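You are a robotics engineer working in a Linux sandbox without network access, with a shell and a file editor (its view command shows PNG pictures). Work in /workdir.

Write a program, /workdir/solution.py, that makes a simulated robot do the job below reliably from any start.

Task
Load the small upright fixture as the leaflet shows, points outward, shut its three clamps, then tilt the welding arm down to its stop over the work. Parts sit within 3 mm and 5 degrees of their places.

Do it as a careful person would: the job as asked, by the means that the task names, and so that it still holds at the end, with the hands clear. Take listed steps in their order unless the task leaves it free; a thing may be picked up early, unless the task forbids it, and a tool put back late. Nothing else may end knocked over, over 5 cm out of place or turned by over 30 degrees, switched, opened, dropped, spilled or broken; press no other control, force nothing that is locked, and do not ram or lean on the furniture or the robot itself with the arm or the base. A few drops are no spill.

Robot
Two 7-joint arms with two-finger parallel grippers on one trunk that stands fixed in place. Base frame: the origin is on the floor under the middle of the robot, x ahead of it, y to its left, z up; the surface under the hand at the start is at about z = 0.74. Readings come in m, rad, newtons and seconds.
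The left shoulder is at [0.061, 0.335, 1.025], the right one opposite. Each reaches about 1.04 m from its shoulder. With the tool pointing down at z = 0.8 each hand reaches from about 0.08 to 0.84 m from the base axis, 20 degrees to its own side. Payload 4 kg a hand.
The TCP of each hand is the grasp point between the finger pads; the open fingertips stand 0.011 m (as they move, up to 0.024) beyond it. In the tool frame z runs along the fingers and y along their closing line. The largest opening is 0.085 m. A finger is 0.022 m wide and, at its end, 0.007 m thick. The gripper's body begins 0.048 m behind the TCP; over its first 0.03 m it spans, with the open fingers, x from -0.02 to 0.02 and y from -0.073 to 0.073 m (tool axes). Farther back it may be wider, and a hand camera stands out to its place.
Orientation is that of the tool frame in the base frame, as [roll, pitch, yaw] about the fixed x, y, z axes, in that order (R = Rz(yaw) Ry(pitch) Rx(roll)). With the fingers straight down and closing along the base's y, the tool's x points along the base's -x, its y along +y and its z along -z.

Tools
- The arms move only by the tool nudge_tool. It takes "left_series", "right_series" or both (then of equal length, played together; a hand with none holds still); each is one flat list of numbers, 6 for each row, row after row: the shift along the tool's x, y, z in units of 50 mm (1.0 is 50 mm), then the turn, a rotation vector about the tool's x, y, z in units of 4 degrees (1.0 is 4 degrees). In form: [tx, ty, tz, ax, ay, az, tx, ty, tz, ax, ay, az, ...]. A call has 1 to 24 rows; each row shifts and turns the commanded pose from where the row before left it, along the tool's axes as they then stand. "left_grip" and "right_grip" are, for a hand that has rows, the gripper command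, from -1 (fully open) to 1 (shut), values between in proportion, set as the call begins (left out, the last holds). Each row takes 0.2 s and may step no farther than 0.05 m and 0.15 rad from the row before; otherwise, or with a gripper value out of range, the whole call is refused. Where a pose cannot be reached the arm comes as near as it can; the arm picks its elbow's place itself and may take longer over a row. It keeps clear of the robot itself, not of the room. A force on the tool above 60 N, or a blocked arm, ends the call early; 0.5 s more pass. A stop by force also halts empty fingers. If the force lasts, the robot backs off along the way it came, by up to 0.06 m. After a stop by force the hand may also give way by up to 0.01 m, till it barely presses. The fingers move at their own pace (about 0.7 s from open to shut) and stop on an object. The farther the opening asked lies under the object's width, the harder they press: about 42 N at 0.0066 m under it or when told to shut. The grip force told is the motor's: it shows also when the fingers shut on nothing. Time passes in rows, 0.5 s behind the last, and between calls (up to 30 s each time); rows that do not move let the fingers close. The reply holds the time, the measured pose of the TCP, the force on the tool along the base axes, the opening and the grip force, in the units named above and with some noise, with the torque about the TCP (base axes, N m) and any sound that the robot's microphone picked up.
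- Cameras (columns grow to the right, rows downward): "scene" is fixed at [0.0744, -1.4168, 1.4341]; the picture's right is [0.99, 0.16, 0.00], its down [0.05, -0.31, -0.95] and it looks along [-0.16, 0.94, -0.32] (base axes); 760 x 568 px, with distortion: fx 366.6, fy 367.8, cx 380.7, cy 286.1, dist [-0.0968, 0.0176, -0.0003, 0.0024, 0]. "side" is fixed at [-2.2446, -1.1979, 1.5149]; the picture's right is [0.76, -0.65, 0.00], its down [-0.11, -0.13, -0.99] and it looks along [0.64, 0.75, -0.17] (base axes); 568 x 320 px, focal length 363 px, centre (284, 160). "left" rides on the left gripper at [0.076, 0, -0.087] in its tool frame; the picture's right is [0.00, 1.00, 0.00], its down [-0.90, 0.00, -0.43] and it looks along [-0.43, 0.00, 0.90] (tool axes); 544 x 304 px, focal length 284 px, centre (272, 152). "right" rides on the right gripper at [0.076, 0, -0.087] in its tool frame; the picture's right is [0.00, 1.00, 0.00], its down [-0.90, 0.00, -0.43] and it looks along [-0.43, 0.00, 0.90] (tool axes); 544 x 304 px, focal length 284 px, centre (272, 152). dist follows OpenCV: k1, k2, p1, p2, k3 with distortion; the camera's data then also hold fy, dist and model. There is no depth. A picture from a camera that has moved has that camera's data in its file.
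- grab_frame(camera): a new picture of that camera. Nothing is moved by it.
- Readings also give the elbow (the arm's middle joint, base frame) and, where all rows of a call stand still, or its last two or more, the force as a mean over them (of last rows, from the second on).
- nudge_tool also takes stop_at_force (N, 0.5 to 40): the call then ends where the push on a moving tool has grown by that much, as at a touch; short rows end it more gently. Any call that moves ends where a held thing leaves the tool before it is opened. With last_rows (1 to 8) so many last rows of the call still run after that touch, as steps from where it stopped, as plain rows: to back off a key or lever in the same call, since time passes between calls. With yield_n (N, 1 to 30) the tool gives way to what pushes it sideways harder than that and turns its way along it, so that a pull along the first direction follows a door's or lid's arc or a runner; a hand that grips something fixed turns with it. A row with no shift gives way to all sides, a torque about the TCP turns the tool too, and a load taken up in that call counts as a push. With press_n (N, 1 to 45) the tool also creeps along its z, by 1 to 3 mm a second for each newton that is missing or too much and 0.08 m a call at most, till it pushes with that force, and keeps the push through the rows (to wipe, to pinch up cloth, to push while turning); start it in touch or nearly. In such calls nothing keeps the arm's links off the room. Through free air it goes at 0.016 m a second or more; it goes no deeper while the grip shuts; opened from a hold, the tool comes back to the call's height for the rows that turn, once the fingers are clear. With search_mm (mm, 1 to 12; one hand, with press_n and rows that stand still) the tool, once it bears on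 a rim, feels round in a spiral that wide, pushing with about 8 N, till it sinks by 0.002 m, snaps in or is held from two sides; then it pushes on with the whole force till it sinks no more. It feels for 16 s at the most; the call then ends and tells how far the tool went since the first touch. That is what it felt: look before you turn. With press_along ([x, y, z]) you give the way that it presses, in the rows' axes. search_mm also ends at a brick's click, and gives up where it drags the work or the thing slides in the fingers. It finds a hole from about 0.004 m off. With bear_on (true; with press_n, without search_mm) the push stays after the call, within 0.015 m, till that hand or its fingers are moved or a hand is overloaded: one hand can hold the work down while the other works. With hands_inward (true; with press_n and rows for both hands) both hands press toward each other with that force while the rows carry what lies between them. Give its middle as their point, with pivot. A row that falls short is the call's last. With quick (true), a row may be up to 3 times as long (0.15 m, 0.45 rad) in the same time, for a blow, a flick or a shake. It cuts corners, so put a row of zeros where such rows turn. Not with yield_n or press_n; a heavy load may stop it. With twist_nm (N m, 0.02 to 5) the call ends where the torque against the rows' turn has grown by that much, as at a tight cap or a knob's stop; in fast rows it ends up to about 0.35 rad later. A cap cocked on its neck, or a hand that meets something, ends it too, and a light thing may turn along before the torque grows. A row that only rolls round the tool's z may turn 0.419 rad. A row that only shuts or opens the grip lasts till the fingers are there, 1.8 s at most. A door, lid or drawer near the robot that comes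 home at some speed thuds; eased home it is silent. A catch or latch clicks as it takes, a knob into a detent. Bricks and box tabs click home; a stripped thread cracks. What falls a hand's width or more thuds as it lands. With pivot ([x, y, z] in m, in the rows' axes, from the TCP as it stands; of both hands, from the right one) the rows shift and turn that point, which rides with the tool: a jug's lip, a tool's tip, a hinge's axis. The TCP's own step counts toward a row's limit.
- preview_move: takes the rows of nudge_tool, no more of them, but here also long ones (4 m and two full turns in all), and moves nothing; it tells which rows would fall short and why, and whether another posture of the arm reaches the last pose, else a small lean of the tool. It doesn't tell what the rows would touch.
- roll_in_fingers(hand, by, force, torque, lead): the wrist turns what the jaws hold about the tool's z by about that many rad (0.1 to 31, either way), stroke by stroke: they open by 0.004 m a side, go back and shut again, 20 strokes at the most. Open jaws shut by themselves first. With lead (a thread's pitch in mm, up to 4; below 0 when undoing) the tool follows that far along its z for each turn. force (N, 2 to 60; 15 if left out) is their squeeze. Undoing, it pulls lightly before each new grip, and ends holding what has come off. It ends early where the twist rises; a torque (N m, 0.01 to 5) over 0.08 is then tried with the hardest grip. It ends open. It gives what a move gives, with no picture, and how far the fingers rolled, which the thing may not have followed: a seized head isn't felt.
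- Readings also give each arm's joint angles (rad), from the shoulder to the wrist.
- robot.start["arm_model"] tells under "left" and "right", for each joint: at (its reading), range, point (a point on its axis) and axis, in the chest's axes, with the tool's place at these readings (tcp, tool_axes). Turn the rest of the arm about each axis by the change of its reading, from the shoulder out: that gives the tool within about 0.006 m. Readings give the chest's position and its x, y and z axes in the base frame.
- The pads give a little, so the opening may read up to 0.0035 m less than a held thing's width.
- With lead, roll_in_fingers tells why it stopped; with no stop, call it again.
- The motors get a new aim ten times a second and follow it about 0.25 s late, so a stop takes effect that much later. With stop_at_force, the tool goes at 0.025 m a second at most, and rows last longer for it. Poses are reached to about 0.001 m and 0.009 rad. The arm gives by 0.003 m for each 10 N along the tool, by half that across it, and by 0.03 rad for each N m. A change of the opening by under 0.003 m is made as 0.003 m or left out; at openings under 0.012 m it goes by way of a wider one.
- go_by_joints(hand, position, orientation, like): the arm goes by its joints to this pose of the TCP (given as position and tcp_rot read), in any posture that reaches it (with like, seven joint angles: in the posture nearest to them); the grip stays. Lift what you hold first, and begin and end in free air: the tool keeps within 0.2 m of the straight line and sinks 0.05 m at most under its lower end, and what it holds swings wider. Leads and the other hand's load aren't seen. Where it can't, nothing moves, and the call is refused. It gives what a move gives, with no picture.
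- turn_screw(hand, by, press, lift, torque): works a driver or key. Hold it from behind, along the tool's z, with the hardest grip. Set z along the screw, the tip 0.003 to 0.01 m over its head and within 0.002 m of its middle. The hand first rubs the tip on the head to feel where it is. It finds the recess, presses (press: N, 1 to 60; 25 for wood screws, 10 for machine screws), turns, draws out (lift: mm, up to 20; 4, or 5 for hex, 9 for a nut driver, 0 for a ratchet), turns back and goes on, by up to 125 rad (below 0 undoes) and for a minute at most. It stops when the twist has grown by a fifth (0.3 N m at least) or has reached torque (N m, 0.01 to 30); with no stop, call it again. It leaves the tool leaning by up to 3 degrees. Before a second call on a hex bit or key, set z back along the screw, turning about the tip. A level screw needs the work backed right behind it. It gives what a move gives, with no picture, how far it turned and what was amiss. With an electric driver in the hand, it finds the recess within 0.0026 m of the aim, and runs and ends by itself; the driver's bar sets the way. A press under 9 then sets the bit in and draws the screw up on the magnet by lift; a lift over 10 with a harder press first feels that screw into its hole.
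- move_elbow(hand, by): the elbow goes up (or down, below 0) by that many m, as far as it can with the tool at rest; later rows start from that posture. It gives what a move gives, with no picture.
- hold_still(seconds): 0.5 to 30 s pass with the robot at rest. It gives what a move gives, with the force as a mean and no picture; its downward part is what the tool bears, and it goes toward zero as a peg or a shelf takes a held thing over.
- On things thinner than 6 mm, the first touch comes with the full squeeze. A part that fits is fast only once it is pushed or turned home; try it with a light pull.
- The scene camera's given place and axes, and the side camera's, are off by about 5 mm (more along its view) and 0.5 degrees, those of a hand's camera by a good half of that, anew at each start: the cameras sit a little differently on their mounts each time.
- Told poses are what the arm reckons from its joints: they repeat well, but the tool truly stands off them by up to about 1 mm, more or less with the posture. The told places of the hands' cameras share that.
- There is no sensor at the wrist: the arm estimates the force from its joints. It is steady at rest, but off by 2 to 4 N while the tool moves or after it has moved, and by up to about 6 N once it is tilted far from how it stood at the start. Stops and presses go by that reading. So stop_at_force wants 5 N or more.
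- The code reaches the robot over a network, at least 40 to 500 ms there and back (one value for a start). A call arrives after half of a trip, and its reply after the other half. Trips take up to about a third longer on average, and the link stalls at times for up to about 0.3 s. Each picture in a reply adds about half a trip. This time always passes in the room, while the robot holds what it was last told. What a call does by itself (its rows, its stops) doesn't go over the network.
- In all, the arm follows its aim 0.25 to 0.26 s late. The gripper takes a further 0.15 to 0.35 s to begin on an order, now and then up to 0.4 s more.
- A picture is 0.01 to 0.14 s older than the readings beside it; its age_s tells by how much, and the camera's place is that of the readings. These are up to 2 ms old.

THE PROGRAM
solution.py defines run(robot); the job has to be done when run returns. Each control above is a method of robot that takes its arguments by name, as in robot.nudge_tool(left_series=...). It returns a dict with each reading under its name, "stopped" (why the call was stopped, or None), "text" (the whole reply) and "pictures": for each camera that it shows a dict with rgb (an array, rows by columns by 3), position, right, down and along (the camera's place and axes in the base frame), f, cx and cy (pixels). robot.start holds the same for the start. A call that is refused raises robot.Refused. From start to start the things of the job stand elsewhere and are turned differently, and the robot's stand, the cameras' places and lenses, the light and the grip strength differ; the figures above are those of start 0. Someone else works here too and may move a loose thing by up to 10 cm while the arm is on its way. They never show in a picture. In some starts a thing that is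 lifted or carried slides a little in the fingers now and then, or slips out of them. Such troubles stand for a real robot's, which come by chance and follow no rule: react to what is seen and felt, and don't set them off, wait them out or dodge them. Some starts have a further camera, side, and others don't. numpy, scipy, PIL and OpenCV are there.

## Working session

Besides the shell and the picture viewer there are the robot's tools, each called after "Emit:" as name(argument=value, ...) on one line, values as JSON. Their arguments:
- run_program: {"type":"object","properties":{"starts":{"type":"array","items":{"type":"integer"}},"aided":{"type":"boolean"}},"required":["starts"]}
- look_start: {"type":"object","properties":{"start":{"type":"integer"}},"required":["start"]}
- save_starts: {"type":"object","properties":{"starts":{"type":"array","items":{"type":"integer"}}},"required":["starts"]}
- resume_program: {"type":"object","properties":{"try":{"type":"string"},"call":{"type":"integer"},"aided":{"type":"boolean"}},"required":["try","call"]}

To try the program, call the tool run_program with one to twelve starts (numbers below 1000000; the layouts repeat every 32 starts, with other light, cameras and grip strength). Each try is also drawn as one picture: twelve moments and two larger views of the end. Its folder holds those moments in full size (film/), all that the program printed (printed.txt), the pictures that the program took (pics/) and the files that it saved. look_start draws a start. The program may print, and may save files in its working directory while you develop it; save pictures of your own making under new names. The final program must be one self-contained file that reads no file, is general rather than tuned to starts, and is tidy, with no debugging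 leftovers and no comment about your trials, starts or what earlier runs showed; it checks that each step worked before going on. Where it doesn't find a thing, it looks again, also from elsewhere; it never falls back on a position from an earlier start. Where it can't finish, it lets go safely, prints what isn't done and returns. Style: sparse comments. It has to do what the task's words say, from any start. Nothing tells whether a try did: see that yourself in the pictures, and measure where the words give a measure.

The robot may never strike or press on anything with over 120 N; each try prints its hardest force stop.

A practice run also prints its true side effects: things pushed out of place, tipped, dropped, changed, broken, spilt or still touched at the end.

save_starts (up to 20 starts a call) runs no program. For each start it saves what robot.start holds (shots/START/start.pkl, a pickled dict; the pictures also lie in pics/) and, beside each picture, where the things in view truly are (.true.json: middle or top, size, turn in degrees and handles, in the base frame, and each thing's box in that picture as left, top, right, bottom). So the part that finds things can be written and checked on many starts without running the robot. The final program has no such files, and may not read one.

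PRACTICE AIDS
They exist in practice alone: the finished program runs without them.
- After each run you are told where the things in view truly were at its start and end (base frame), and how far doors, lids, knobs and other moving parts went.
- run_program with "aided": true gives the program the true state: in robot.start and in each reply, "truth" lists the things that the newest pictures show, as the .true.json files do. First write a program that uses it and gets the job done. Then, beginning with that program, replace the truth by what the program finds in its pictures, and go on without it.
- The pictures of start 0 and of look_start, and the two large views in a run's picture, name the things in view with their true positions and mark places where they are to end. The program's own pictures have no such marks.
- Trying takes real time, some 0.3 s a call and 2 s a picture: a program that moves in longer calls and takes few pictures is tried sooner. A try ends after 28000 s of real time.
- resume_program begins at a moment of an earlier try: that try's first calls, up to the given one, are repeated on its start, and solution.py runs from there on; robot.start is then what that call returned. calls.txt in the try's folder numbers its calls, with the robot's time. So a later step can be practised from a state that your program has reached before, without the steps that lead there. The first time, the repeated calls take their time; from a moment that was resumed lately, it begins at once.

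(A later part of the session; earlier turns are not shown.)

```bash
cd /workdir; cat dev/src/70_handle.py
```

```text
# ---------------------------------------------------------------- moving parts

@dataclass(eq=False)
class Place:
    """Where a part is to stand. It comes in by one of the ways, each a list of offsets, and is let go at one of
    the releases; both come with a cost. A place without a name is a spot on the bench."""
    name: str
    kind: Kind
    pose: np.ndarray
    ways: list
    releases: list
    slack: float = 30.  # how far above its release a part may bear on something
    play: float = 3.  # how far from its pose along x it may stand before it is clamped
    skew: float = 6.  # how far it may seem turned from its pose
    spread: float = 14.  # how far the fingers open
    lean: float = 95.  # how far the hand may lean from the vertical
    part: Part = None

    def fault(self, pose):
        """The distance and the angle by which a part is off this place."""
        offset = carry(pose, self.kind.middle) - carry(self.pose, self.kind.middle)
        return offset, min(apart(pose @ s, self.pose)[1] for s in self.kind.symmetries)

    def take(self, part):
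        self.part, part.slot = part, self

    def holds(self, pose):
        offset, angle = self.fault(pose)
        return (np.abs(offset) < (self.play, 4, 3)).all() and angle < self.skew


def fixture_slots():
    feet, uprights = [], []
    for name, side in (('right', -1), ('left', 1)):
        nest = shift(0, side * NEST_Y, NEST_Z)
        slanted = [about(nest[:3, 3], turn(y=angle)) for angle in (20, 12)]
        ways = [(0, [shift(-65, side * 9, 18), shift(-2, side * 2.5, 8)]),
                (0.8, [shift(-60, side * 3, 22), shift(0, side, 9)]),
                (0.6, [shift(-75, side * 6, 20) @ slanted[0], shift(-25, side * 3, 9), shift(-2, side * 2, 8)]),
                (1.4, [shift(-85, side * 3, 12) @ slanted[1], shift(-55, side, 6), shift(0, side, 6)])]
        feet.append(Place(name + ' foot', FOOT, nest, ways, [(0, nest)], slack=1.9, spread=8))
        pose = shift(z=5) @ nest @ turn(z=90 - 90 * side)
        ways = [(0, [shift(x, side * 1.5, z) for x, z in ((-70, 1), (-58, 30), (-1.5, 30))])]
        releases = [(0, shift(-0.3, side * 0.7) @ pose)]
        uprights.append(Place(name + ' upright', UPRIGHT, pose, ways, releases, slack=6, play=5, skew=12, lean=32))
    # The hand only fits between the uprights leaning toward the robot, so the tube is set down on its near edge.
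    releases = [(lean / 40 + abs(x + 7) / 10, shift(x, 0, 79) @ about((-8, 0, -8), turn(y=-lean)))
                for lean in (0, 6, 10, 14, 18, 22) for x in (-3, -5, -7, -9)]
    ways = [(0, [shift(z=155), shift(z=132)])]
    shelf = Place('cross tube', CROSS, shift(-1.6, 0, 79), ways, releases, slack=3, play=11, spread=6, lean=45)
    return [*feet, *uprights, shelf]


class Transfer(namedtuple('Transfer', 'arm grasp pick place release way route', defaults=[()])):
    """A part's move: the grasp in its frame, the tool's pose at the pick, and where and by which way it is let go."""

    @property
    def path(self):
        return [offset @ self.release @ self.grasp for offset in (*self.way, np.eye(4))]

    @property
    def approach(self):
        return [backed(self.pick, CLEAR), self.pick, shift(z=LIFT) @ self.pick]


LIFT = 15
Station = namedtuple('Station', 'place release way')


class Planner(Watch):
    """Chooses arms, grasps and spots on the bench that take a part to its slot, and the routes between them."""

    def __init__(self, robot):
        super().__init__(robot)
        self.failures = []

    def cramp(self, part, tools, steps, width, least):
        """The cost of the hand's nearness to other things over the steps(tools); infinite under the least clearance."""
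        hand, obstacles, gap = hand_boxes(round(width)), self.obstacles([part])[:-1], np.full(len(tools), 12.)
        for poses in steps(tools):
            live = np.flatnonzero(gap > least)
            for batch in np.array_split(live, 1 + len(live) // 1000) if len(live) else ():
                boxes = poses[batch, None] @ hand
                fingers, body = lowest(boxes[:, :10]), lowest(boxes[:, 10:])
                gap[batch] = np.min([gap[batch], gaps(boxes, obstacles, 12), 12 * (fingers > 1), body - 8], 0)
        return np.where(gap > least, 3 / np.maximum(gap, least), np.inf)

    def stretch(self, tools, lean):
        """A first guess at the cost of some tool poses, for each arm."""
        span = np.stack([arm.chain.span(inv(arm.base) @ tools) for arm in self.arms_in_use], -1)
        cost = np.maximum(0, 320 - span) / 60 + np.maximum(0, span - 660) / 80
        for k, arm in enumerate(self.arms_in_use):
            cost[..., k] += 0.2 * arm.parked + self.misgiving(arm, tools)
        able = (span > 258) & (span < 725) & (-tools[..., 2, 2, None] > np.cos(np.radians(lean)))
        return np.where(able, cost, np.inf)

    def misgiving(self, arm, tools):
        """The extra cost of poses near which something has failed before."""
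        return sum(1.5 * (norm((tools - pose) * (60, 60, 60, 1), axis=(-2, -1)) < 20)
                   for other, pose in self.failures if other is arm)

    def picks(self, part, poses, grasps):
        """The costs, by pose, grasp and arm, of taking hold of a part."""
        def steps(tools):
            return tools, backed(tools, CLEAR / 2), backed(tools, CLEAR), shift(z=LIFT) @ tools

        tools = poses[:, None] @ grasps
        costs = self.stretch(tools, 68 if part.kind is FOOT else 53)
        able = np.isfinite(costs).any(2)
        costs[able] += self.cramp(part, tools[able], steps, part.kind.width + 14, 1.2)[:, None]
        return costs

    def stance(self, part, grasps):
        """The pose in which a part is best taken hold of, and the costs of that.
        Fingers that close askew swivel a foot, and roll a lying tube onto an edge."""
        kind, poses = part.kind, [part.pose]
        axis = part.pose[:3, np.ptp(kind.points, axis=0).argmax()]
        if kind is FOOT:
            poses += [part.pose @ turn(z=angle) for angle in (-6, 6, -12, 12, -18, 18, -25, 25)]
        elif abs(axis[2]) < 0.3:
            poses += [shift(z=kind.width / 11) @ about(part.middle, turn(*angle * axis)) @ part.pose
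                      for angle in (-12, 12)]
        costs = self.picks(part, np.array(poses), grasps)
        costs[1:] += 1.6 + np.arange(len(poses) - 1)[:, None, None] // 2 / 3
        best = costs.min((1, 2)).argmin()
        return poses[best], costs[best]

    def puts(self, part, place, grasps):
        """A place's stations and the costs, by station, grasp and arm, of putting a part there and drawing back."""
        more, releases = map(np.array, zip(*place.releases))
        tools = releases[:, None] @ grasps
        reach = self.stretch(tools, place.lean) + more[:, None, None]
        able, stations, costs = np.isfinite(reach).any(2), [], []
        for cost, way in place.ways:
            offsets = dense([offset @ place.pose for offset in way] + [place.pose], 15, 5)[::-1] @ inv(place.pose)
            stations += [Station(place, release, way) for release in releases]
            costs.append(reach + cost)
            costs[-1][able] += self.cramp(part, tools[able], lambda t: (offset @ t for offset in offsets),
                                          part.kind.width + place.spread, 0.5)[:, None]
        return stations, np.concatenate(costs)

    def spots(self, part, goal):
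        """The place made of free spots on the bench, on the way to a goal, at which a part can be set down."""
        kind, free = part.kind, self.free.astype(np.uint8)
        for b in np.concatenate([self.things([part]), self.clutter]):
            corners = np.stack(BENCH_GRID.index(carry(b, CORNERS))[::-1], 1).astype(np.int32)
            cv2.fillConvexPoly(free, cv2.convexHull(corners), 0)
        room, points = cv2.distanceTransform(free, cv2.DIST_L2, 3) * BENCH_GRID.cell, BENCH_GRID.points[::8, ::8]
        cost = np.maximum(0, 85 - room[::8, ::8]) / 40 + np.maximum(0, 135 - brink(points)) / 120
        order = cost + (roundabout(points, part.middle) + roundabout(points, goal - (100, 0, 0))) / 500
        order[(room[::8, ::8] < 36) | (points[..., 0] > 190)] = np.inf
        rests = [max((rest @ s for rest in kind.rests for s in kind.symmetries),
                     key=lambda r: r[2, :3] @ part.pose[2, :3])]
        releases = []
        for _ in range(16):
            k = np.unravel_index(order.argmin(), order.shape)
            if np.isfinite(order[k]):
                poses = (shift(*points[k]) @ turn(z=yaw) @ rest for yaw in range(0, 360, 30)
                         for rest in rests + [np.eye(4)] * (kind is UPRIGHT))
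                topple = np.maximum(0, 110 - brink(points[k])) / 40
                releases += [(cost[k] + topple * (kind is UPRIGHT and pose[2, 2] > 0.9), pose) for pose in poses
                             if room[BENCH_GRID.index(carry(pose, kind.points))].min() > 12]
            order[norm(points - points[k], axis=2) < 60] = np.inf
        if not releases:
            raise NoWay('no free spot on the bench')
        return Place('', kind, np.eye(4), [(0, [shift(z=38)])], releases)

    def plan(self, part, slot):
        """The first transfer on a part's way to its slot, with regrips if need be. Without a slot it is set aside."""
        kind, holder = part.kind, next((arm for arm in self.arms if arm.load is part), None)
        costs, grasps = kind.every_grasp([(np.inf, inv(holder.hold))] if holder else [])
        if holder:
            pose, first = part.pose, np.full((len(grasps), len(self.arms_in_use)), np.inf)
            first[0, self.arms_in_use.index(holder)] = 0
        else:
            pose, first = self.stance(part, grasps)
            first += costs[:, None]
        some, cheapest = np.argsort(first.min(1))[:1 if holder else 20], partial(self.cheapest, part, pose)
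        if not slot:
            aside = self.spots(part, part.middle)
            return cheapest(grasps[some], first[None, some], *self.puts(part, aside, grasps[some]))
        goals, last = self.puts(part, slot, grasps)
        turns, count = np.array(kind.symmetries), len(grasps) // len(kind.symmetries)
        twins = norm((inv(turns)[:, None] @ turns)[:, :, None] - turns, axis=(3, 4)).argmin(2)
        goals = [goal._replace(release=goal.release @ s) for s in inv(turns) for goal in goals]
        last = np.concatenate([last[:, np.add.outer(twin * count, range(count)).ravel()] for twin in twins])
        if direct := cheapest(grasps, first[None], goals, last, 30 if holder else 10):
            return direct
        some = np.unique(np.r_[some, np.argsort(last.min((0, 2)) + costs)[:30], np.argsort(costs)[:24]])
        spots, middle = self.puts(part, self.spots(part, slot.pose[:3, 3]), grasps[some])
        picks = self.picks(part, np.array([spot.release for spot in spots]), grasps[some]) + costs[some, None]
        return cheapest(grasps[some], np.r_[picks, first[None, some]], spots + goals, np.r_[middle, last[:, some]])

    def hemmed_in(self, slot):
        """The loose parts of other kinds that the hand could hardly get at once a slot is filled."""
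        loose = [part for part in self.parts if not part.slot and part.kind is not slot.kind]
        self.parts.append(Part(slot.kind, slot.pose))
        costs = [self.stance(part, part.kind.every_grasp()[1])[1].min() for part in loose]
        log('   hemmed', np.array(costs))  # DEV
        self.parts.pop()
        return [part for part, cost in zip(loose, costs) if cost > 1.8]

    def cheapest(self, part, pose, grasps, picks, stations, puts, bound=999):
        """The first transfer of the best chain, if that costs less than a bound. Spots come first both in picks and in
        stations; then follows the part's own pose in picks, and the goals in stations. Chains are tried out in the
        order of their guessed costs, and what one trial shows corrects the guesses for similar transfers."""
        start, releases = len(picks) - 1, np.array([station.release for station in stations])
        poses, nodes = np.r_[releases[:start], [pose]], np.r_[np.arange(start), np.full(len(stations) - start, -1)]
        ends = np.array([carry(station.way[0] @ station.release, part.kind.middle) for station in stations])
        ahead, edges = np.where(nodes < 0, 0, np.inf), []
        for sources, count in ((range(start), 12), (range(start), 12), ([start], 2000)):
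            known = ahead.copy()
            for k in sources:
                cosine = (releases[:, :3, :3] * poses[k, :3, :3]).sum((1, 2)) / 2 - 0.5
                turning = np.degrees(np.arccos(cosine.clip(-1, 1)))
                way = 3 + roundabout(ends, carry(poses[k], part.kind.middle)) / 350 + turning / 200
                guess = picks[k] + puts + way[:, None, None]
                for arm in range(picks.shape[2]):
                    total = (guess[..., arm] + known[:, None]).ravel()
                    best = np.argpartition(total, min(count, total.size - 1))[:count]
                    edges += [(k, *divmod(n, len(grasps)), arm, guess[..., arm].flat[n])
                              for n in best if np.isfinite(total[n])]
                    if k < start:
                        ahead[k] = min(ahead[k], total.min())
        if not edges:
            return None
        *indices, cost = np.unique(edges, axis=0).T
        source, station, grasp, arm = np.array(indices, int)
        target, stage, trials, effort = nodes[station], np.zeros(len(cost), int), {}, 0
        traits = [(tools[:, :3, [0, 2, 3]] * (1, 1.6, 1 / 130)).reshape(-1, 9)
                  for tools in (poses[source] @ grasps[grasp], releases[station] @ grasps[grasp])]
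        while effort < 700:
            doubted, to_go = cost + (2 - stage) * effort / 120, np.r_[np.full(start + 1, np.inf), 0]
            for _ in range(4):
                np.minimum.at(to_go, source, doubted + to_go[target])
            if to_go[start] > bound:
                break
            chain = []
            while not chain or target[chain[-1]] >= 0:
                onward = source == (target[chain[-1]] if chain else start)
                chain.append(np.where(onward, doubted + to_go[target], np.inf).argmin())
            e = min(chain[::-1], key=lambda e: stage[e])
            if stage[e] == 2:
                log('   chain', effort, [(trials[e].arm.name, trials[e].release[:3, 3].round(), cost[e].round(1)) for e in chain])  # DEV
                return trials[chain[0]]
            held = source[e] == start and self.arms_in_use[arm[e]].load is part
            if stage[e] == 0:
                trials[e] = Transfer(self.arms_in_use[arm[e]], grasps[grasp[e]], poses[source[e]] @ grasps[grasp[e]],
                                     *stations[station[e]])
                surprise, causes = self.try_postures(trials[e], held)
            else:
                trials[e], surprise = self.try_route(part, trials[e], held)
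                causes = (0, 1)
            log('   trial', stage[e], trials[e].arm.name, pp(trials[e].pick @ inv(DOWN)), pp(trials[e].path[-1] @ inv(DOWN)), cost[e].round(1), round(surprise, 1), causes)  # DEV
            likeness = np.exp(-sum(((traits[k] - traits[k][e]) ** 2).sum(1) for k in causes))
            likeness *= (arm == arm[e]) & (stage <= stage[e])
            cost = np.maximum(1, cost + likeness * min(surprise, 4) / 2)
            cost[e] += surprise - min(surprise, 4) / 2
            effort += 1 + stage[e] * (8 if surprise < np.inf else 24)
            stage[e] += 1
        return None

    def least_strain(self, arm, path, from_here=False):
        if from_here:
            return self.strain(arm, arm.joints[None], dense(path, 45, 10), self.surroundings(arm))[0][0]
        postures = self.postures(arm, path, planning=True)
        return postures[0][0] if postures else np.inf

    def try_postures(self, transfer, held):
        """How much more awkward than usual a transfer is for the arm, and at which of its ends."""
        arm, path = transfer.arm, transfer.path
        apiece = 0 if held else self.least_strain(arm, transfer.approach), self.least_strain(arm, path)
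        if max(apiece) == np.inf:
            return np.inf, [np.argmax(apiece)]
        lattice = Lattice(shift(z=30) @ transfer.pick, path[0], np.zeros(3), (0, 0, 1))
        in_one = (self.least_strain(arm, [transfer.pick, *lattice.sketch(turned), *path], held) + k
                  for k, turned in enumerate(lattice.turns))
        return next((total for total in in_one if total < 4 + max(apiece)), 4 + max(apiece)) - 0.7, (0, 1)

    def accessible(self, part, transfer):
        """Whether the open hand can come in from free air to a transfer's pick."""
        arm, lying = transfer.arm, transfer.pick @ inv(transfer.grasp) @ part.kind.boxes
        obstacles = np.r_[self.surroundings(arm, True, [part]), lying]
        return any(any(self.exits(arm, q, transfer.approach[0], obstacles, hand_boxes(part.kind.width + 14)))
                   for _, q in self.postures(arm, transfer.approach, planning=True)[:2])

    def try_route(self, part, transfer, held):
        """A transfer with its route, and how much worse than usual that is."""
        arm, start = transfer.arm, transfer.pick if held else transfer.approach[-1]
        q = [arm.joints] if held else [q for _, q in self.postures(arm, transfer.approach[::-1], planning=True)]
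        if not held and not self.accessible(part, transfer):
            return transfer, np.inf
        route = q and self.route(arm, np.array(q), start, transfer.path, part, inv(transfer.grasp), planning=True)
        if not route:
            return transfer, np.inf
        usual = 0.5 + roundabout(start[:3, 3], transfer.path[0][:3, 3]) / 200 + transfer.path[0][2, 3] / 120
        return transfer._replace(route=route.poses), (route.cost - usual) / 2


def squared(hold):
    """A part's pose in the hand once the pads have centred it and turned its nearest face to them."""
    axis = hold[:3, np.abs(hold[1, :3]).argmax()]
    spin = np.degrees(np.cross(axis * np.sign(axis[1]), (0, 1, 0)))
    hold = about(PADS, turn(*spin)) @ hold
    return shift(y=-hold[1, 3]) @ hold


class Handler(Planner):
    """Picks and places."""

    def pick(self, part, plan):
        """Takes hold of a part, unless it turns out to lie otherwise than the plan assumes."""
        arm, kind, reach = plan.arm, part.kind, inv(part.pose) @ plan.pick
        self.inspect(arm, part, plan.pick, [*plan.approach, *plan.route, *plan.path])
        distance, angle = apart(plan.pick, part.pose @ reach)
        if distance > 6 or angle > 5:
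            return
        arm.grip(kind.width + 14)
        self.travel(arm, plan._replace(pick=part.pose @ reach).approach, [*plan.route, *plan.path])
        self.tag = 'confirm ' + kind.name  # DEV
        if self.locate(part, [self.snap(arm)], 6, glimpse=True) < 0.7 and not part.examined:
            self.draw_back()
            return self.examine(part)
        lying, tool = part.pose, part.pose @ reach
        arm.go([backed(tool, 12)], step=5, touch=10)
        arm.go([backed(tool, 4)], step=3, touch=8, trim=True)
        arm.move([tool], step=2, touch=8, trim=True)
        if apart(arm.tool, tool)[0] > 3:
            raise Setback('the fingers met something')
        arm.grip(0)
        if abs(arm.width - kind.width + 1) > 3:
            raise Lost(part, 'was not between the fingers')
        arm.load, arm.hold, arm.down = part, squared(inv(arm.tool) @ tool @ inv(plan.grasp)), -arm.tool[2, :3]
        rest = arm.tool @ arm.hold
        arm.go([shift(z=LIFT) @ arm.tool], step=5, touch=20)
        self.check_hold(arm)
        slide, pivot = apart(inv(arm.hold) @ shift(*PADS), plan.grasp @ shift(*PADS))
        if slide > 7.5 or pivot > 9:
            self.lower(arm, rest)
            self.let_go(arm, lying, 14)
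            arm.go([backed(arm.tool, CLEAR)], step=5, touch=12)

    def lower(self, arm, release, slack=0.):
        """Lowers the load until it bears on something; returns how far above its release that is."""
        tool, height = release @ inv(arm.hold), arm.load.middle[2] - carry(release, arm.load.kind.middle)[2]
        arm.go([shift(z=height) @ tool], step=3, touch=10)
        stops = [z for z in (height - 4, height - 9, 12, 6) if 5 < z < height - 3]
        for z in sorted(stops, reverse=True) + [-3, -8, -14]:
            for _ in range(3):
                before = arm.tool[2, 3]
                trouble = arm.move([shift(z=z) @ tool], step=2 if before - tool[2, 3] < 45 else 4, touch=7, trim=True)
                arm.mind_load()
                height = arm.tool[2, 3] - tool[2, 3]
                if not trouble or height < slack or before - arm.tool[2, 3] < 0.7:
                    break
            if trouble:
                log('lowered to', round(height, 2))  # DEV
                return height
        arm.hold = inv(tool) @ shift(z=10) @ release
        raise Setback('nothing bears the part')

    @staticmethod
    def let_go(arm, release, spread):
        part, arm.load = arm.load, None
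        part.examined = False
        part.pose = shift(*(part.middle - carry(release, part.kind.middle))[:2]) @ release
        arm.grip(part.kind.width + spread)

    def drop_off(self):
        """Sets a load down right where it is."""
        for arm in self.arms:
            if part := arm.load:
                arm.move([shift(z=-5 - lowest(part.boxes())) @ arm.tool], step=3, touch=7)
                self.let_go(arm, part.pose, 14)
                raise Lost(part, 'had to be set down')

    def refitted(self, plan):
        """The plan for the hold as it now is, if the hand still fits."""
        arm, place = plan.arm, plan.place
        route = [arm.tool, *(pose @ inv(arm.hold @ plan.grasp) for pose in plan.route[1:])]
        plan = plan._replace(grasp=inv(arm.hold), route=route)
        same_way = replace(place, ways=[(0, plan.way)], releases=[(0, plan.release)])
        return plan if np.isfinite(self.puts(arm.load, same_way, plan.grasp[None])[1]).any() else None

    def passable(self, plan):
        """Whether the arm, as it now stands with its load, can go a plan's route and path."""
        arm = plan.arm
        gap = gaps(dense(plan.route, 10, 3)[:, None] @ arm.boxes(), self.surroundings(arm), 9)
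        clear = gap.min() > min(3, gap[0] - 1, gap[-1] - 1)
        return clear and self.least_strain(arm, [*plan.route, *plan.path], from_here=True) < np.inf

    def put(self, plan):
        """Brings the load to its place and lets go, unless it has slid so far that the plan no longer holds."""
        arm, place, part = plan.arm, plan.place, plan.arm.load
        self.drive(arm, plan.route)
        for k in range(len(plan.way)):
            if k:
                arm.go([plan.path[k]], step=5, touch=10)
            if 0 < k < len(plan.way) - 1 and arm.dangling:
                continue
            self.check_hold(arm)
            if (plan := self.refitted(plan)) is None:
                return
            if apart(arm.tool, plan.path[k])[0] > 2:
                arm.go([plan.path[k]], step=4, touch=10)
        for x, y in [(0, 0), (0, 0), (0, 1.3), (0, -1.3), (1.3, 0), (-1.3, 0)]:
            height = self.lower(arm, shift(x, y) @ plan.release, place.slack * bool(place.name))
            if height < place.slack:
                break
            if not place.name:  # it bears on the bench, so it has slid that far
                arm.hold = inv(arm.tool) @ shift(z=-height) @ part.pose
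            arm.go([shift(z=12) @ arm.tool], step=4)
            self.check_hold(arm)
        else:
            arm.go([plan.way[-1] @ plan.release @ inv(arm.hold)], step=5, touch=15)
            raise Setback(f'the {part.kind.name} does not go home')
        self.let_go(arm, plan.release, place.spread)
        if place.name:
            place.take(part)
        arm.go([offset @ arm.tool for offset in plan.way[::-1]], step=5, touch=12)
        if place.name:
            self.settle(arm, place)

    def settle(self, arm, slot):
        """Checks how a part stands in its slot after it was let go."""
        self.tag = 'settle ' + slot.kind.name  # DEV
        slot.part.pose = shift(*(slot.part.middle - carry(slot.pose, slot.kind.middle))[:2]) @ slot.pose
        self.check_slot(slot, [self.snap(arm)], glimpse=True)

    def sits(self, slot, views, glimpse=False):
        """Whether a slot's part sits right. If the views leave a doubt, a closer look from two sides decides."""
        part, expected = slot.part, slot.part.pose
        with suppress(Lost):
            self.locate(part, views, 4, tilt=1, shade=0.7, glimpse=glimpse)
            log('slot', slot.name, *slot.fault(part.pose))  # DEV
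            if slot.holds(part.pose):
                return True
        part.pose = expected
        self.examine(part)
        log('slot again', slot.name, *slot.fault(part.pose))  # DEV
        return slot.holds(part.pose)

    def check_slot(self, slot, views, glimpse=False):
        if not self.sits(slot, views, glimpse):
            slot.part.slot = slot.part = None
            raise Setback(f'the {slot.name} does not sit right')
```

```bash
cd /workdir; cp -r dev/src dev/src_v6; cat dev/sub.py; cat dev/src/30_arm.py; cat dev/src/80_job.py
```

```text
def sub(f,a,b,n=1):
    f='/workdir/dev/src/'+f if '/' not in f else f
    s=open(f).read(); assert s.count(a)>=1,(f,a); assert n==0 or s.count(a)==n,(f,a,s.count(a)); open(f,'w').write(s.replace(a,b))
# ---------------------------------------------------------------- the arms

STAND = np.array([box(-45, 45, -45, 45, 740, 1700), box(-160, 150, -450, 450, 640, 745)]
                 + both([box(10, 110, 285, 385, 740, 1000)]))
TRUNK = np.array([*STAND, *both([shift(61, 335) @ turn(z=a) @ box(-62, 62, -26, 26, 960, 1130)
                                 for a in (0, 45, 90, 135)])])


class Chain:
    """An arm's kinematics in the robot's base frame; joint angles are in rad."""

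    def __init__(self, start, name):
        model, chest = start['arm_model'][name], np.array(start['chest position'])
        self.home, self.range = np.array(model['at']), np.array(model['range'])
        self.points, self.axes = (np.array(model['point']) + chest) * 1000, unit(np.array(model['axis']))
        self.tool = frame(Rotation.from_matrix(np.transpose(model['tool_axes'])).as_matrix(),
                          (model['tcp'] + chest) * 1000)
        self.skew = np.array([np.cross(np.eye(3), axis) for axis in self.axes])
        self.straight, points, axes = (a[0] for a in self.forward(np.zeros((1, 7))))
        self.signs = np.sign(np.where(np.arange(7) % 2, axes[:, 1], axes[:, 2]))
        self.shoulder = points[1]
        self.lengths = np.diff(np.r_[points[1::2, 2], self.straight[2, 3]])

    def forward(self, q):
        """Tool poses, joint points and joint axes for rows of joint angles."""
        d = (q - self.home)[..., None, None]
        links = np.tile(np.eye(4), q.shape + (1, 1))
        links[..., :3, :3] += np.sin(d) * self.skew + (1 - np.cos(d)) * (self.skew @ self.skew)
        links[..., :3, 3] = self.points - (links[..., :3, :3] @ self.points[..., None])[..., 0]
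        for k in range(1, 7):
            links[:, k] = links[:, k - 1] @ links[:, k]
        points = (links[..., :3, :3] @ self.points[..., None])[..., 0] + links[..., :3, 3]
        return links[:, 6] @ self.tool, points, (links[..., :3, :3] @ self.axes[..., None])[..., 0]

    def follow(self, q, poses):
        """Joint paths of least motion from each posture in q through the poses, and their worst misses."""
        paths, worst = [], np.zeros(len(q))
        for pose in poses:
            for _ in range(3):
                tool, points, axes = self.forward(q)
                jacobian = np.concatenate([np.cross(axes, tool[:, None, :3, 3] - points) / 1000, axes], 2)
                spin = np.cross(tool[:, :3, :3], pose[:3, :3], axisa=1, axisb=0).sum(1) / 2
                miss = np.c_[(pose[:3, 3] - tool[:, :3, 3]) / 1000, spin]
                square = jacobian.transpose(0, 2, 1) @ jacobian + 1e-5 * np.eye(6)
                q = q + (jacobian @ np.linalg.solve(square, miss[..., None]))[..., 0]
            paths.append(q)
            worst = np.maximum(worst, norm(miss, axis=1))
        return np.stack(paths, 1), worst

    def span(self, poses):
        """Distances from the shoulder to the wrist."""
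        return norm(poses[..., :3, 3] - self.lengths[2] * poses[..., :3, 2] - self.shoulder, axis=-1)

    def postures(self, pose):
        """Postures with the elbow up that come close to a pose."""
        def euler(m):
            a, b = np.arctan2(m[1, 2], m[0, 2]), np.arccos(np.clip(m[2, 2], -1, 1))
            c = np.arctan2(m[2, 1], -m[2, 0])
            return (a, b, c), (a + np.pi, -b, c + np.pi)

        upper, fore, hand = self.lengths
        wrist = pose[:3, 3] - hand * pose[:3, 2] - self.shoulder
        span, way = min(norm(wrist), upper + fore - 1), unit(wrist)
        bend = np.arccos(np.clip((span ** 2 - upper ** 2 - fore ** 2) / (2 * upper * fore), -1, 1))
        lift = np.arctan2(fore * np.sin(bend), upper + fore * np.cos(bend))
        up, found = unit((0, 0, 1) - way * way[2]), []
        for swivel in np.radians(np.arange(-72, 73, 18)):
            z = np.cos(lift) * way + np.sin(lift) * (np.cos(swivel) * up + np.sin(swivel) * np.cross(way, up))
            x = unit(way - z * (way @ z))
            axes = np.c_[x, np.cross(z, x), z]
            rest = (axes @ turn(y=np.degrees(bend))[:3, :3]).T @ pose[:3, :3] @ self.straight[:3, :3].T
            found += [np.r_[a, bend, b] * self.signs for a in euler(axes) for b in euler(rest)]
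        q = (np.array(found) + np.pi) % (2 * np.pi) - np.pi
        return q[self.margin(q) > 0.04]

    def margin(self, q):
        return np.minimum(q - self.range[:, 0], self.range[:, 1] - q).min(-1)


class Arm:
    """One arm with its gripper and camera. 'told' poses are in the robot's frame, 'base' maps them to the world.
    It differs from 'mean_base' by what the 'bias' of hand, stand and joints amounts to in the present posture."""

    def __init__(self, robot, name, readings):
        self.robot, self.name, self.readings = robot, name, readings
        self.side = 1 if name == 'left' else -1
        self.chain = Chain(robot.start, name)
        self.base = self.mean_base = shift(-500, 0, -740)
        self.aim = self.told
        self.mount = inv(self.told) @ camera_pose(robot.start['pictures'][name])
        self.lens, self.wood = np.eye(4), None
        self.bias, self.doubt = np.zeros(19), np.diag(np.repeat((1, 0.1, 2, 0.15, 0.2), (3, 3, 3, 3, 7)) ** 2)
        self.calibrated = self.parked = False
        self.load = self.hold = self.down = None
        self.refused = []

    def read(self, key):
        return np.array(self.readings[f'{self.name}_{key}'], float)

    @property
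    def told(self):
        return frame(Rotation.from_euler('xyz', self.read('tcp_rot')).as_matrix(), self.read('position') * 1000)

    @property
    def tool(self):
        return self.base @ self.told

    @property
    def joints(self):
        return self.read('joint angles')

    @property
    def width(self):
        return float(self.read('opening') * 1000)

    @property
    def force(self):
        return self.base[:3, :3] @ self.read('wrist_force')

    @property
    def slipped(self):
        return self.load is not None and self.width < self.load.kind.width - 4.5

    @property
    def dangling(self):
        return self.load is not None and dangles(self.load.kind, self.hold)

    def boxes(self):
        hand = hand_boxes(round(self.width))
        return hand if self.load is None else np.concatenate([hand, self.hold @ self.load.kind.boxes])

    def links(self, q):
        """Tool poses and the boxes of upper arm and forearm, in the world."""
        tools, points, _ = self.chain.forward(q)
        shoulder, elbow, wrist = points[:, 1], points[:, 3], points[:, 5]
        links = np.stack([rod(shoulder + 0.3 * (elbow - shoulder), elbow + 45 * unit(elbow - shoulder), 50),
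                          rod(elbow, wrist + 45 * unit(wrist - elbow), 48)], 1)
        return self.base @ tools, self.base @ links

    def leverage(self):
        """How the camera's pose, in its own axes, changes with each part of the bias."""
        camera, (_, points, axes) = self.told @ self.mount, self.chain.forward(self.joints[None])
        points, axes = np.r_[[(450, 0, 800)] * 3, points[0]], np.r_[np.eye(3), axes[0]]
        shifts = np.r_[np.eye(3), np.radians(np.cross(axes, camera[:3, 3] - points))]
        return np.r_[np.eye(6), np.c_[shifts @ camera[:3, :3], np.r_[np.zeros((3, 3)), axes] @ camera[:3, :3]]].T

    def reckon(self):
        camera = self.told @ self.mount
        self.base = self.mean_base @ camera @ twist(self.leverage() @ self.bias) @ inv(camera)

    def call(self, control, **arguments):
        try:
            reply = getattr(self.robot, control)(**arguments)
        except self.robot.Refused as refusal:
            raise NoWay(f'{control} was refused: {refusal}')
        self.readings.update(reply)
        self.reckon()
        if self.load is not None:
            self.load.pose = self.tool @ self.hold
        log_call(self, control, arguments, reply)  # DEV
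        return reply

    def play(self, poses, **options):
        """Sends told poses as rows; returns why the motion ended early, if it did."""
        for first in range(0, len(poses), 24):
            path = [self.aim, *poses[first:first + 24]]
            rows = [change(a, b) / (50, 50, 50, 4, 4, 4) for a, b in zip(path, path[1:])]
            reply = self.call('nudge_tool', **{self.name + '_series': np.ravel(rows).tolist()}, **options)
            distance, angle = apart(path[-1], self.told)
            trouble = reply['stopped'] or ('out of reach' if 'out of reach' in reply['text'] or distance > 20 else None)
            astray = (distance > 2.5 or angle > 1.2) and norm(self.force) < 7
            self.aim = self.told if trouble or astray else path[-1]
            if trouble or self.slipped:
                return trouble
        return None

    def move(self, path, step=30., touch=None, trim=False):
        """Moves through world poses. touch: force that ends it; trim: makes up for the present tracking error."""
        self.parked = False
        to_told = (self.aim @ inv(self.told) if trim else np.eye(4)) @ inv(self.base)
        stops, poses = [self.aim, *(to_told @ pose for pose in path)], [self.aim]
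        for a, b, c in zip(stops, stops[1:], stops[2:] + stops[-1:]):
            poses += list(dense([a, b], step, min(7, 1 + step / 4))[1:])
            if touch is None and unit(change(a, b)) @ unit(change(b, c)) < 0.85:
                poses.append(b)
        return self.play(poses[1:], **({} if touch is None else {'stop_at_force': touch}))

    def go(self, path, **options):
        trouble = self.move(path, **options)
        self.mind_load()
        if trouble:
            raise Setback(trouble)

    def mind_load(self):
        if self.slipped:
            part, self.load = self.load, None
            raise Lost(part, 'slipped out')

    def swing(self, q):
        """Goes by the joints to a posture; tells whether the arm is now in it."""
        self.parked = False
        pose = self.chain.forward(q[None])[0][0]
        try:
            reply = self.call('go_by_joints', hand=self.name, position=(pose[:3, 3] / 1000).tolist(), like=q.tolist(),
                              orientation=roll_pitch_yaw(pose))
        except NoWay as refusal:
            log('REFUSED', refusal, self.joints, q, pp(self.base @ pose @ inv(DOWN)))  # DEV
            self.refused.append(q)
            return False
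        self.aim = pose if apart(pose, self.told)[0] < 5 else self.told
        if reply['stopped']:
            raise Setback(reply['stopped'])
        log('   swung', q, np.abs(self.joints - q).max().round(2))  # DEV
        return np.abs(self.joints - q).max() < 0.3

    def grip(self, width):
        command = float(np.clip(1 - 2 * width / OPEN, -1, 1))
        self.call('nudge_tool', **{self.name + '_series': [0.] * 30, self.name + '_grip': command})

    def rest(self):
        self.call('hold_still', seconds=0.5)


def camera_pose(picture):
    axes = np.c_[picture['right'], picture['down'], picture['along']]
    return frame(Rotation.from_matrix(axes).as_matrix(), np.array(picture['position']) * 1000)
# ---------------------------------------------------------------- the job

class Job(Handler):
    def __init__(self, robot):
        super().__init__(robot)
        self.slots, self.intent, self.lost = fixture_slots(), None, None
        self.checked = self.clamped = False

    def next_transfer(self, slot):
        """The part to be moved for a slot's sake, and its transfer."""
        held = [arm.load for arm in self.arms if arm.load]
        loose = sorted((p for p in self.parts if p.kind is slot.kind and not p.slot),
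                       key=lambda p: self.remoteness(p, slot))
        intent, self.intent = self.intent, None
        if held and intent and (plan := self.refitted(intent)) and self.passable(plan):
            return held[0], plan
        if held:
            wishes = [(held[0], slot)] * (held[0].kind is slot.kind) + [(held[0], None)]
        else:
            wishes = [(part, None) for part in self.hemmed_in(slot) if slot.kind is UPRIGHT]
            wishes += [(part, slot) for part in loose]
            wishes += [(other, None) for part in loose for other in self.parts
                       if other is not part and not other.slot and gaps(other.boxes()[None], part.boxes(), 60)[0] < 50]
        for part, goal in wishes:
            if plan := self.plan(part, goal):
                return part, plan
        self.drop_off()
        for part in loose:
            self.examine(part)
        raise NoWay(f'no way to move the {slot.kind.name} on')

    def fill(self, slot):
        """One step toward having a slot's part in it."""
        part, plan = self.next_transfer(slot)
        log('PUT' if plan.arm.load else 'PICK', slot.name, plan.arm.name, plan.place.name or None, 0, pp(plan.pick @ inv(DOWN)), pp(plan.release))  # DEV
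        pose = plan.path[-1] if plan.arm.load else plan.pick
        try:
            if plan.arm.load:
                self.put(plan)
            else:
                self.pick(part, plan)
                self.intent = plan.arm.load and plan
        except Setback as setback:
            self.failures += [(plan.arm, pose)] * (4 if isinstance(setback, NoWay) else 1)
            raise

    @staticmethod
    def remoteness(part, slot):
        return norm(part.middle - slot.pose[:3, 3]) - 10 * part.middle[2]

    def overview(self):
        """Views of all the parts in the fixture from two sides."""
        self.tag = 'check'  # DEV
        points = np.concatenate([carry(slot.pose, [(-15, 0, 0), 2 * slot.kind.middle - (15, 0, 0)])
                                 for slot in self.slots])
        return [self.look_with_either(points, 330, heading=heading, elevation=42) for heading in (20, -20)]

    def check_loaded(self):
        views, self.checked = self.overview(), True
        for slot in self.slots[:1:-1]:
            self.check_slot(slot, views)

    def check_clamped(self):
        for slot in self.slots[2:]:
            slot.part.pose, slot.play = slot.pose, 4
        views = self.overview()
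        with suppress(Lost):
            self.clamped = all(self.sits(slot, views) for slot in self.slots[2:])
        if not self.clamped:
            raise Setback('a tube does not lie against its stop')

    def choose(self, paths, width, lever):
        """The roomiest and easiest of some (cost, path) for the hand at a lever, and the arm for it."""
        obstacles, best = self.obstacles([lever]), (np.inf, None, None)
        for cost, path in paths:
            gap = gaps(dense(path, 10, 5)[:, None] @ hand_boxes(width), obstacles, 15).min()
            for arm in self.arms_in_use if gap > 3 else ():
                total = cost + 6 / gap + 0.5 * arm.parked + self.misgiving(arm, path[0])
                if total < best[0]:
                    best = min(best, (total + self.least_strain(arm, path), arm, path), key=lambda option: option[0])
        if best[1] is None:
            raise NoWay(f'the {lever.name} is out of reach')
        self.failures.append((best[1], best[2][0]))
        return best[1:]

    def shut(self, lever):
        """Pushes a clamp's grip round with the closed fingertips until it has snapped over and bears on its stop."""
        def tool(tips, lean, yaw):
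            return shift(*tips) @ turn(y=-lean) @ turn(z=yaw) @ DOWN @ shift(z=-tip(0))

        angles, paths = np.arange(-10, 112, 10), []
        for lean in (0, 12, 24):
            if lever is self.clamps[2]:
                arc = [carry(lever.pose(a), (42, -15, 0)) for a in angles[1:]]
                paths += [(lean / 20, [tool(p, lean, yaw) for p in [arc[0] + (18, 0, 0), *arc, arc[-1] - (2, 0, 4)]])
                          for yaw in (90, -90)]
            else:
                arc = [carry(lever.pose(a), (46, -20, 0)) - (0, 0, 10) for a in angles]
                way = -np.sign(lever.hinge[1, 3])
                paths += [(abs(lean - 12) / 40 + abs(share - 0.7) + flip / 300,
                           [tool(p, lean, flip + way * share * (a + 10)) for p, a in zip(arc, angles)])
                          for share in (0.7, 0.45) for flip in (0, 180)]
        arm, path = self.choose([(cost, [backed(path[0], 45), *path]) for cost, path in paths], 0, lever)
        self.travel(arm, path)
        self.tag = 'before ' + lever.name  # DEV
        self.snap(arm)
        arm.grip(0)
        arm.go(path[1:2], step=5, touch=10)
        if not arm.move(path[2:-3], step=4, touch=25):
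            arm.move(path[-3:], step=2, touch=10)
        reached = min(range(len(path)), key=lambda k: apart(path[k], arm.tool)[0])
        lever.angle = min(lever.travel, 10 * reached)
        back = path[max(1, min(reached - 1, len(path) - 5))]
        arm.go([back, backed(back, 45)], step=8, touch=20)
        lever.angle = self.lever_angle(arm, lever)
        lever.home = lever.angle > lever.travel - 10

    def tilt(self, lever):
        """Leads the welding arm by its handle down to its stop."""
        def tool(angle, lean, share, yaw):
            return shift(*lever.grip(angle)) @ turn(y=-lean - share * angle) @ turn(z=yaw) @ DOWN @ shift(z=-8)

        angles = [lever.angle, *np.arange(lever.angle + 4, 48, 4), max(48, lever.angle), 58]
        paths = [(abs(share - 0.5) + abs(lean - 10) / 60 + yaw / 300, [tool(a, lean, share, yaw) for a in angles])
                 for lean in (-10, 0, 10, 22, 35) for share in (0.7, 0.5, 0.3) for yaw in (0, 180)]
        arm, path = self.choose([(cost, [backed(path[0], 55), *path]) for cost, path in paths], 50, lever)
        self.travel(arm, path)
        arm.grip(50)
        self.tag = 'before ' + lever.name  # DEV
        self.snap(arm)
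        arm.go(path[1:2], step=5, touch=10)
        arm.grip(0)
        gripped = 19 < arm.width < 30
        borne = gripped and (arm.move(path[2:-1], step=5, touch=20) or arm.move(path[-1:], step=2, touch=11))
        borne = borne and arm.width > 21
        x, y, _ = carry(inv(lever.hinge), carry(arm.tool, (0, 0, 8)))
        lever.angle = felt = math.degrees(math.atan2(y, x))
        arm.grip(50)
        arm.go([backed(arm.tool, 55)], step=8, touch=20)
        lever.angle = self.lever_angle(arm, lever)
        log('felt', felt)  # DEV
        lever.home = bool(borne) and felt > lever.travel - 2 and lever.angle > lever.travel - 4

    def to_do(self):
        """The steps that remain, in the leaflet's order."""
        steps = [(f'find the {self.lost.kind.name}', self.search)] if self.lost else []
        steps += [(f'load the {slot.name}', partial(self.fill, slot)) for slot in self.slots if not slot.part]
        steps += [('check the loaded parts', self.check_loaded)] * (not self.checked)
        steps += [(f'shut the {lever.name}', partial(self.shut, lever)) for lever in self.clamps if not lever.home]
        steps += [('check the clamped parts', self.check_clamped)] * (not self.clamped)
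        return steps + [('tilt the welding arm', partial(self.tilt, self.welder))] * (not self.welder.home)

    def forget(self, part):
        """Lets go of a part that has been moved or has fallen; till it is found the hands keep above it."""
        for arm in self.arms:
            if not arm.parked and arm.width < part.kind.width + 8:
                arm.grip(part.kind.width + 14)
        self.draw_back()
        self.parts.remove(part)
        if part.slot:
            part.slot.part = None
        self.lost, self.floor = part, FLOOR + np.ptp(part.kind.points[:, 2])

    def search(self):
        seats = [slot for slot in self.slots if slot.kind is self.lost.kind and not slot.part]
        self.find_again(self.lost, [self.lost.pose, *(slot.pose for slot in seats)])
        self.lost, self.floor, found = None, FLOOR, self.parts[-1]
        for slot in seats:
            if found.kind is not FOOT and slot.holds(found.pose):
                slot.take(found)

    def work(self):
        views = self.find_fixture()
        self.find_parts(views)
        self.map_bench(views)
        tries = Counter()
        while self.to_do():
            name, step = self.to_do()[0]
            tries[name] += 1
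            if tries[name] > (40 if name.startswith(('load', 'find')) else 4):
                return
            try:
                step()
            except Lost as lost:
                print(f'{name}: {lost}')
                log('SETBACK', lost)  # DEV
                self.forget(lost.part)
            except SETBACKS as setback:
                print(f'{name}: {setback}')
                log('SETBACK', setback, __import__('traceback').format_exc() * (not isinstance(setback, Setback)))  # DEV
                tries[name] += 3 * name.startswith(('load', 'find'))
                self.draw_back()

    def leave(self):
        """Sets down what is still held and takes both hands out of the way."""
        for arm in sorted(self.arms_in_use, key=lambda arm: arm.parked):
            for _ in range(3):
                with suppress(*SETBACKS):
                    if arm.load and (plan := self.plan(arm.load, None)):
                        self.put(plan)
            with suppress(*SETBACKS):
                self.drop_off()
            with suppress(*SETBACKS):
                self.draw_back()
                self.park(arm)


def run(robot):
    job = Job(robot)
    try:
        job.work()
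    except (Missing, *SETBACKS) as trouble:
        print(trouble)
        log('GIVING UP', trouble)  # DEV
    except Exception:  # DEV
        save_shots(robot)  # DEV
        raise  # DEV
    job.leave()
    left = [name for name, _ in job.to_do()]
    print(f"Not done: {', '.join(left)}." if left else 'The fixture is loaded and clamped, the welding arm is down.')
    save_shots(robot)  # DEV
```

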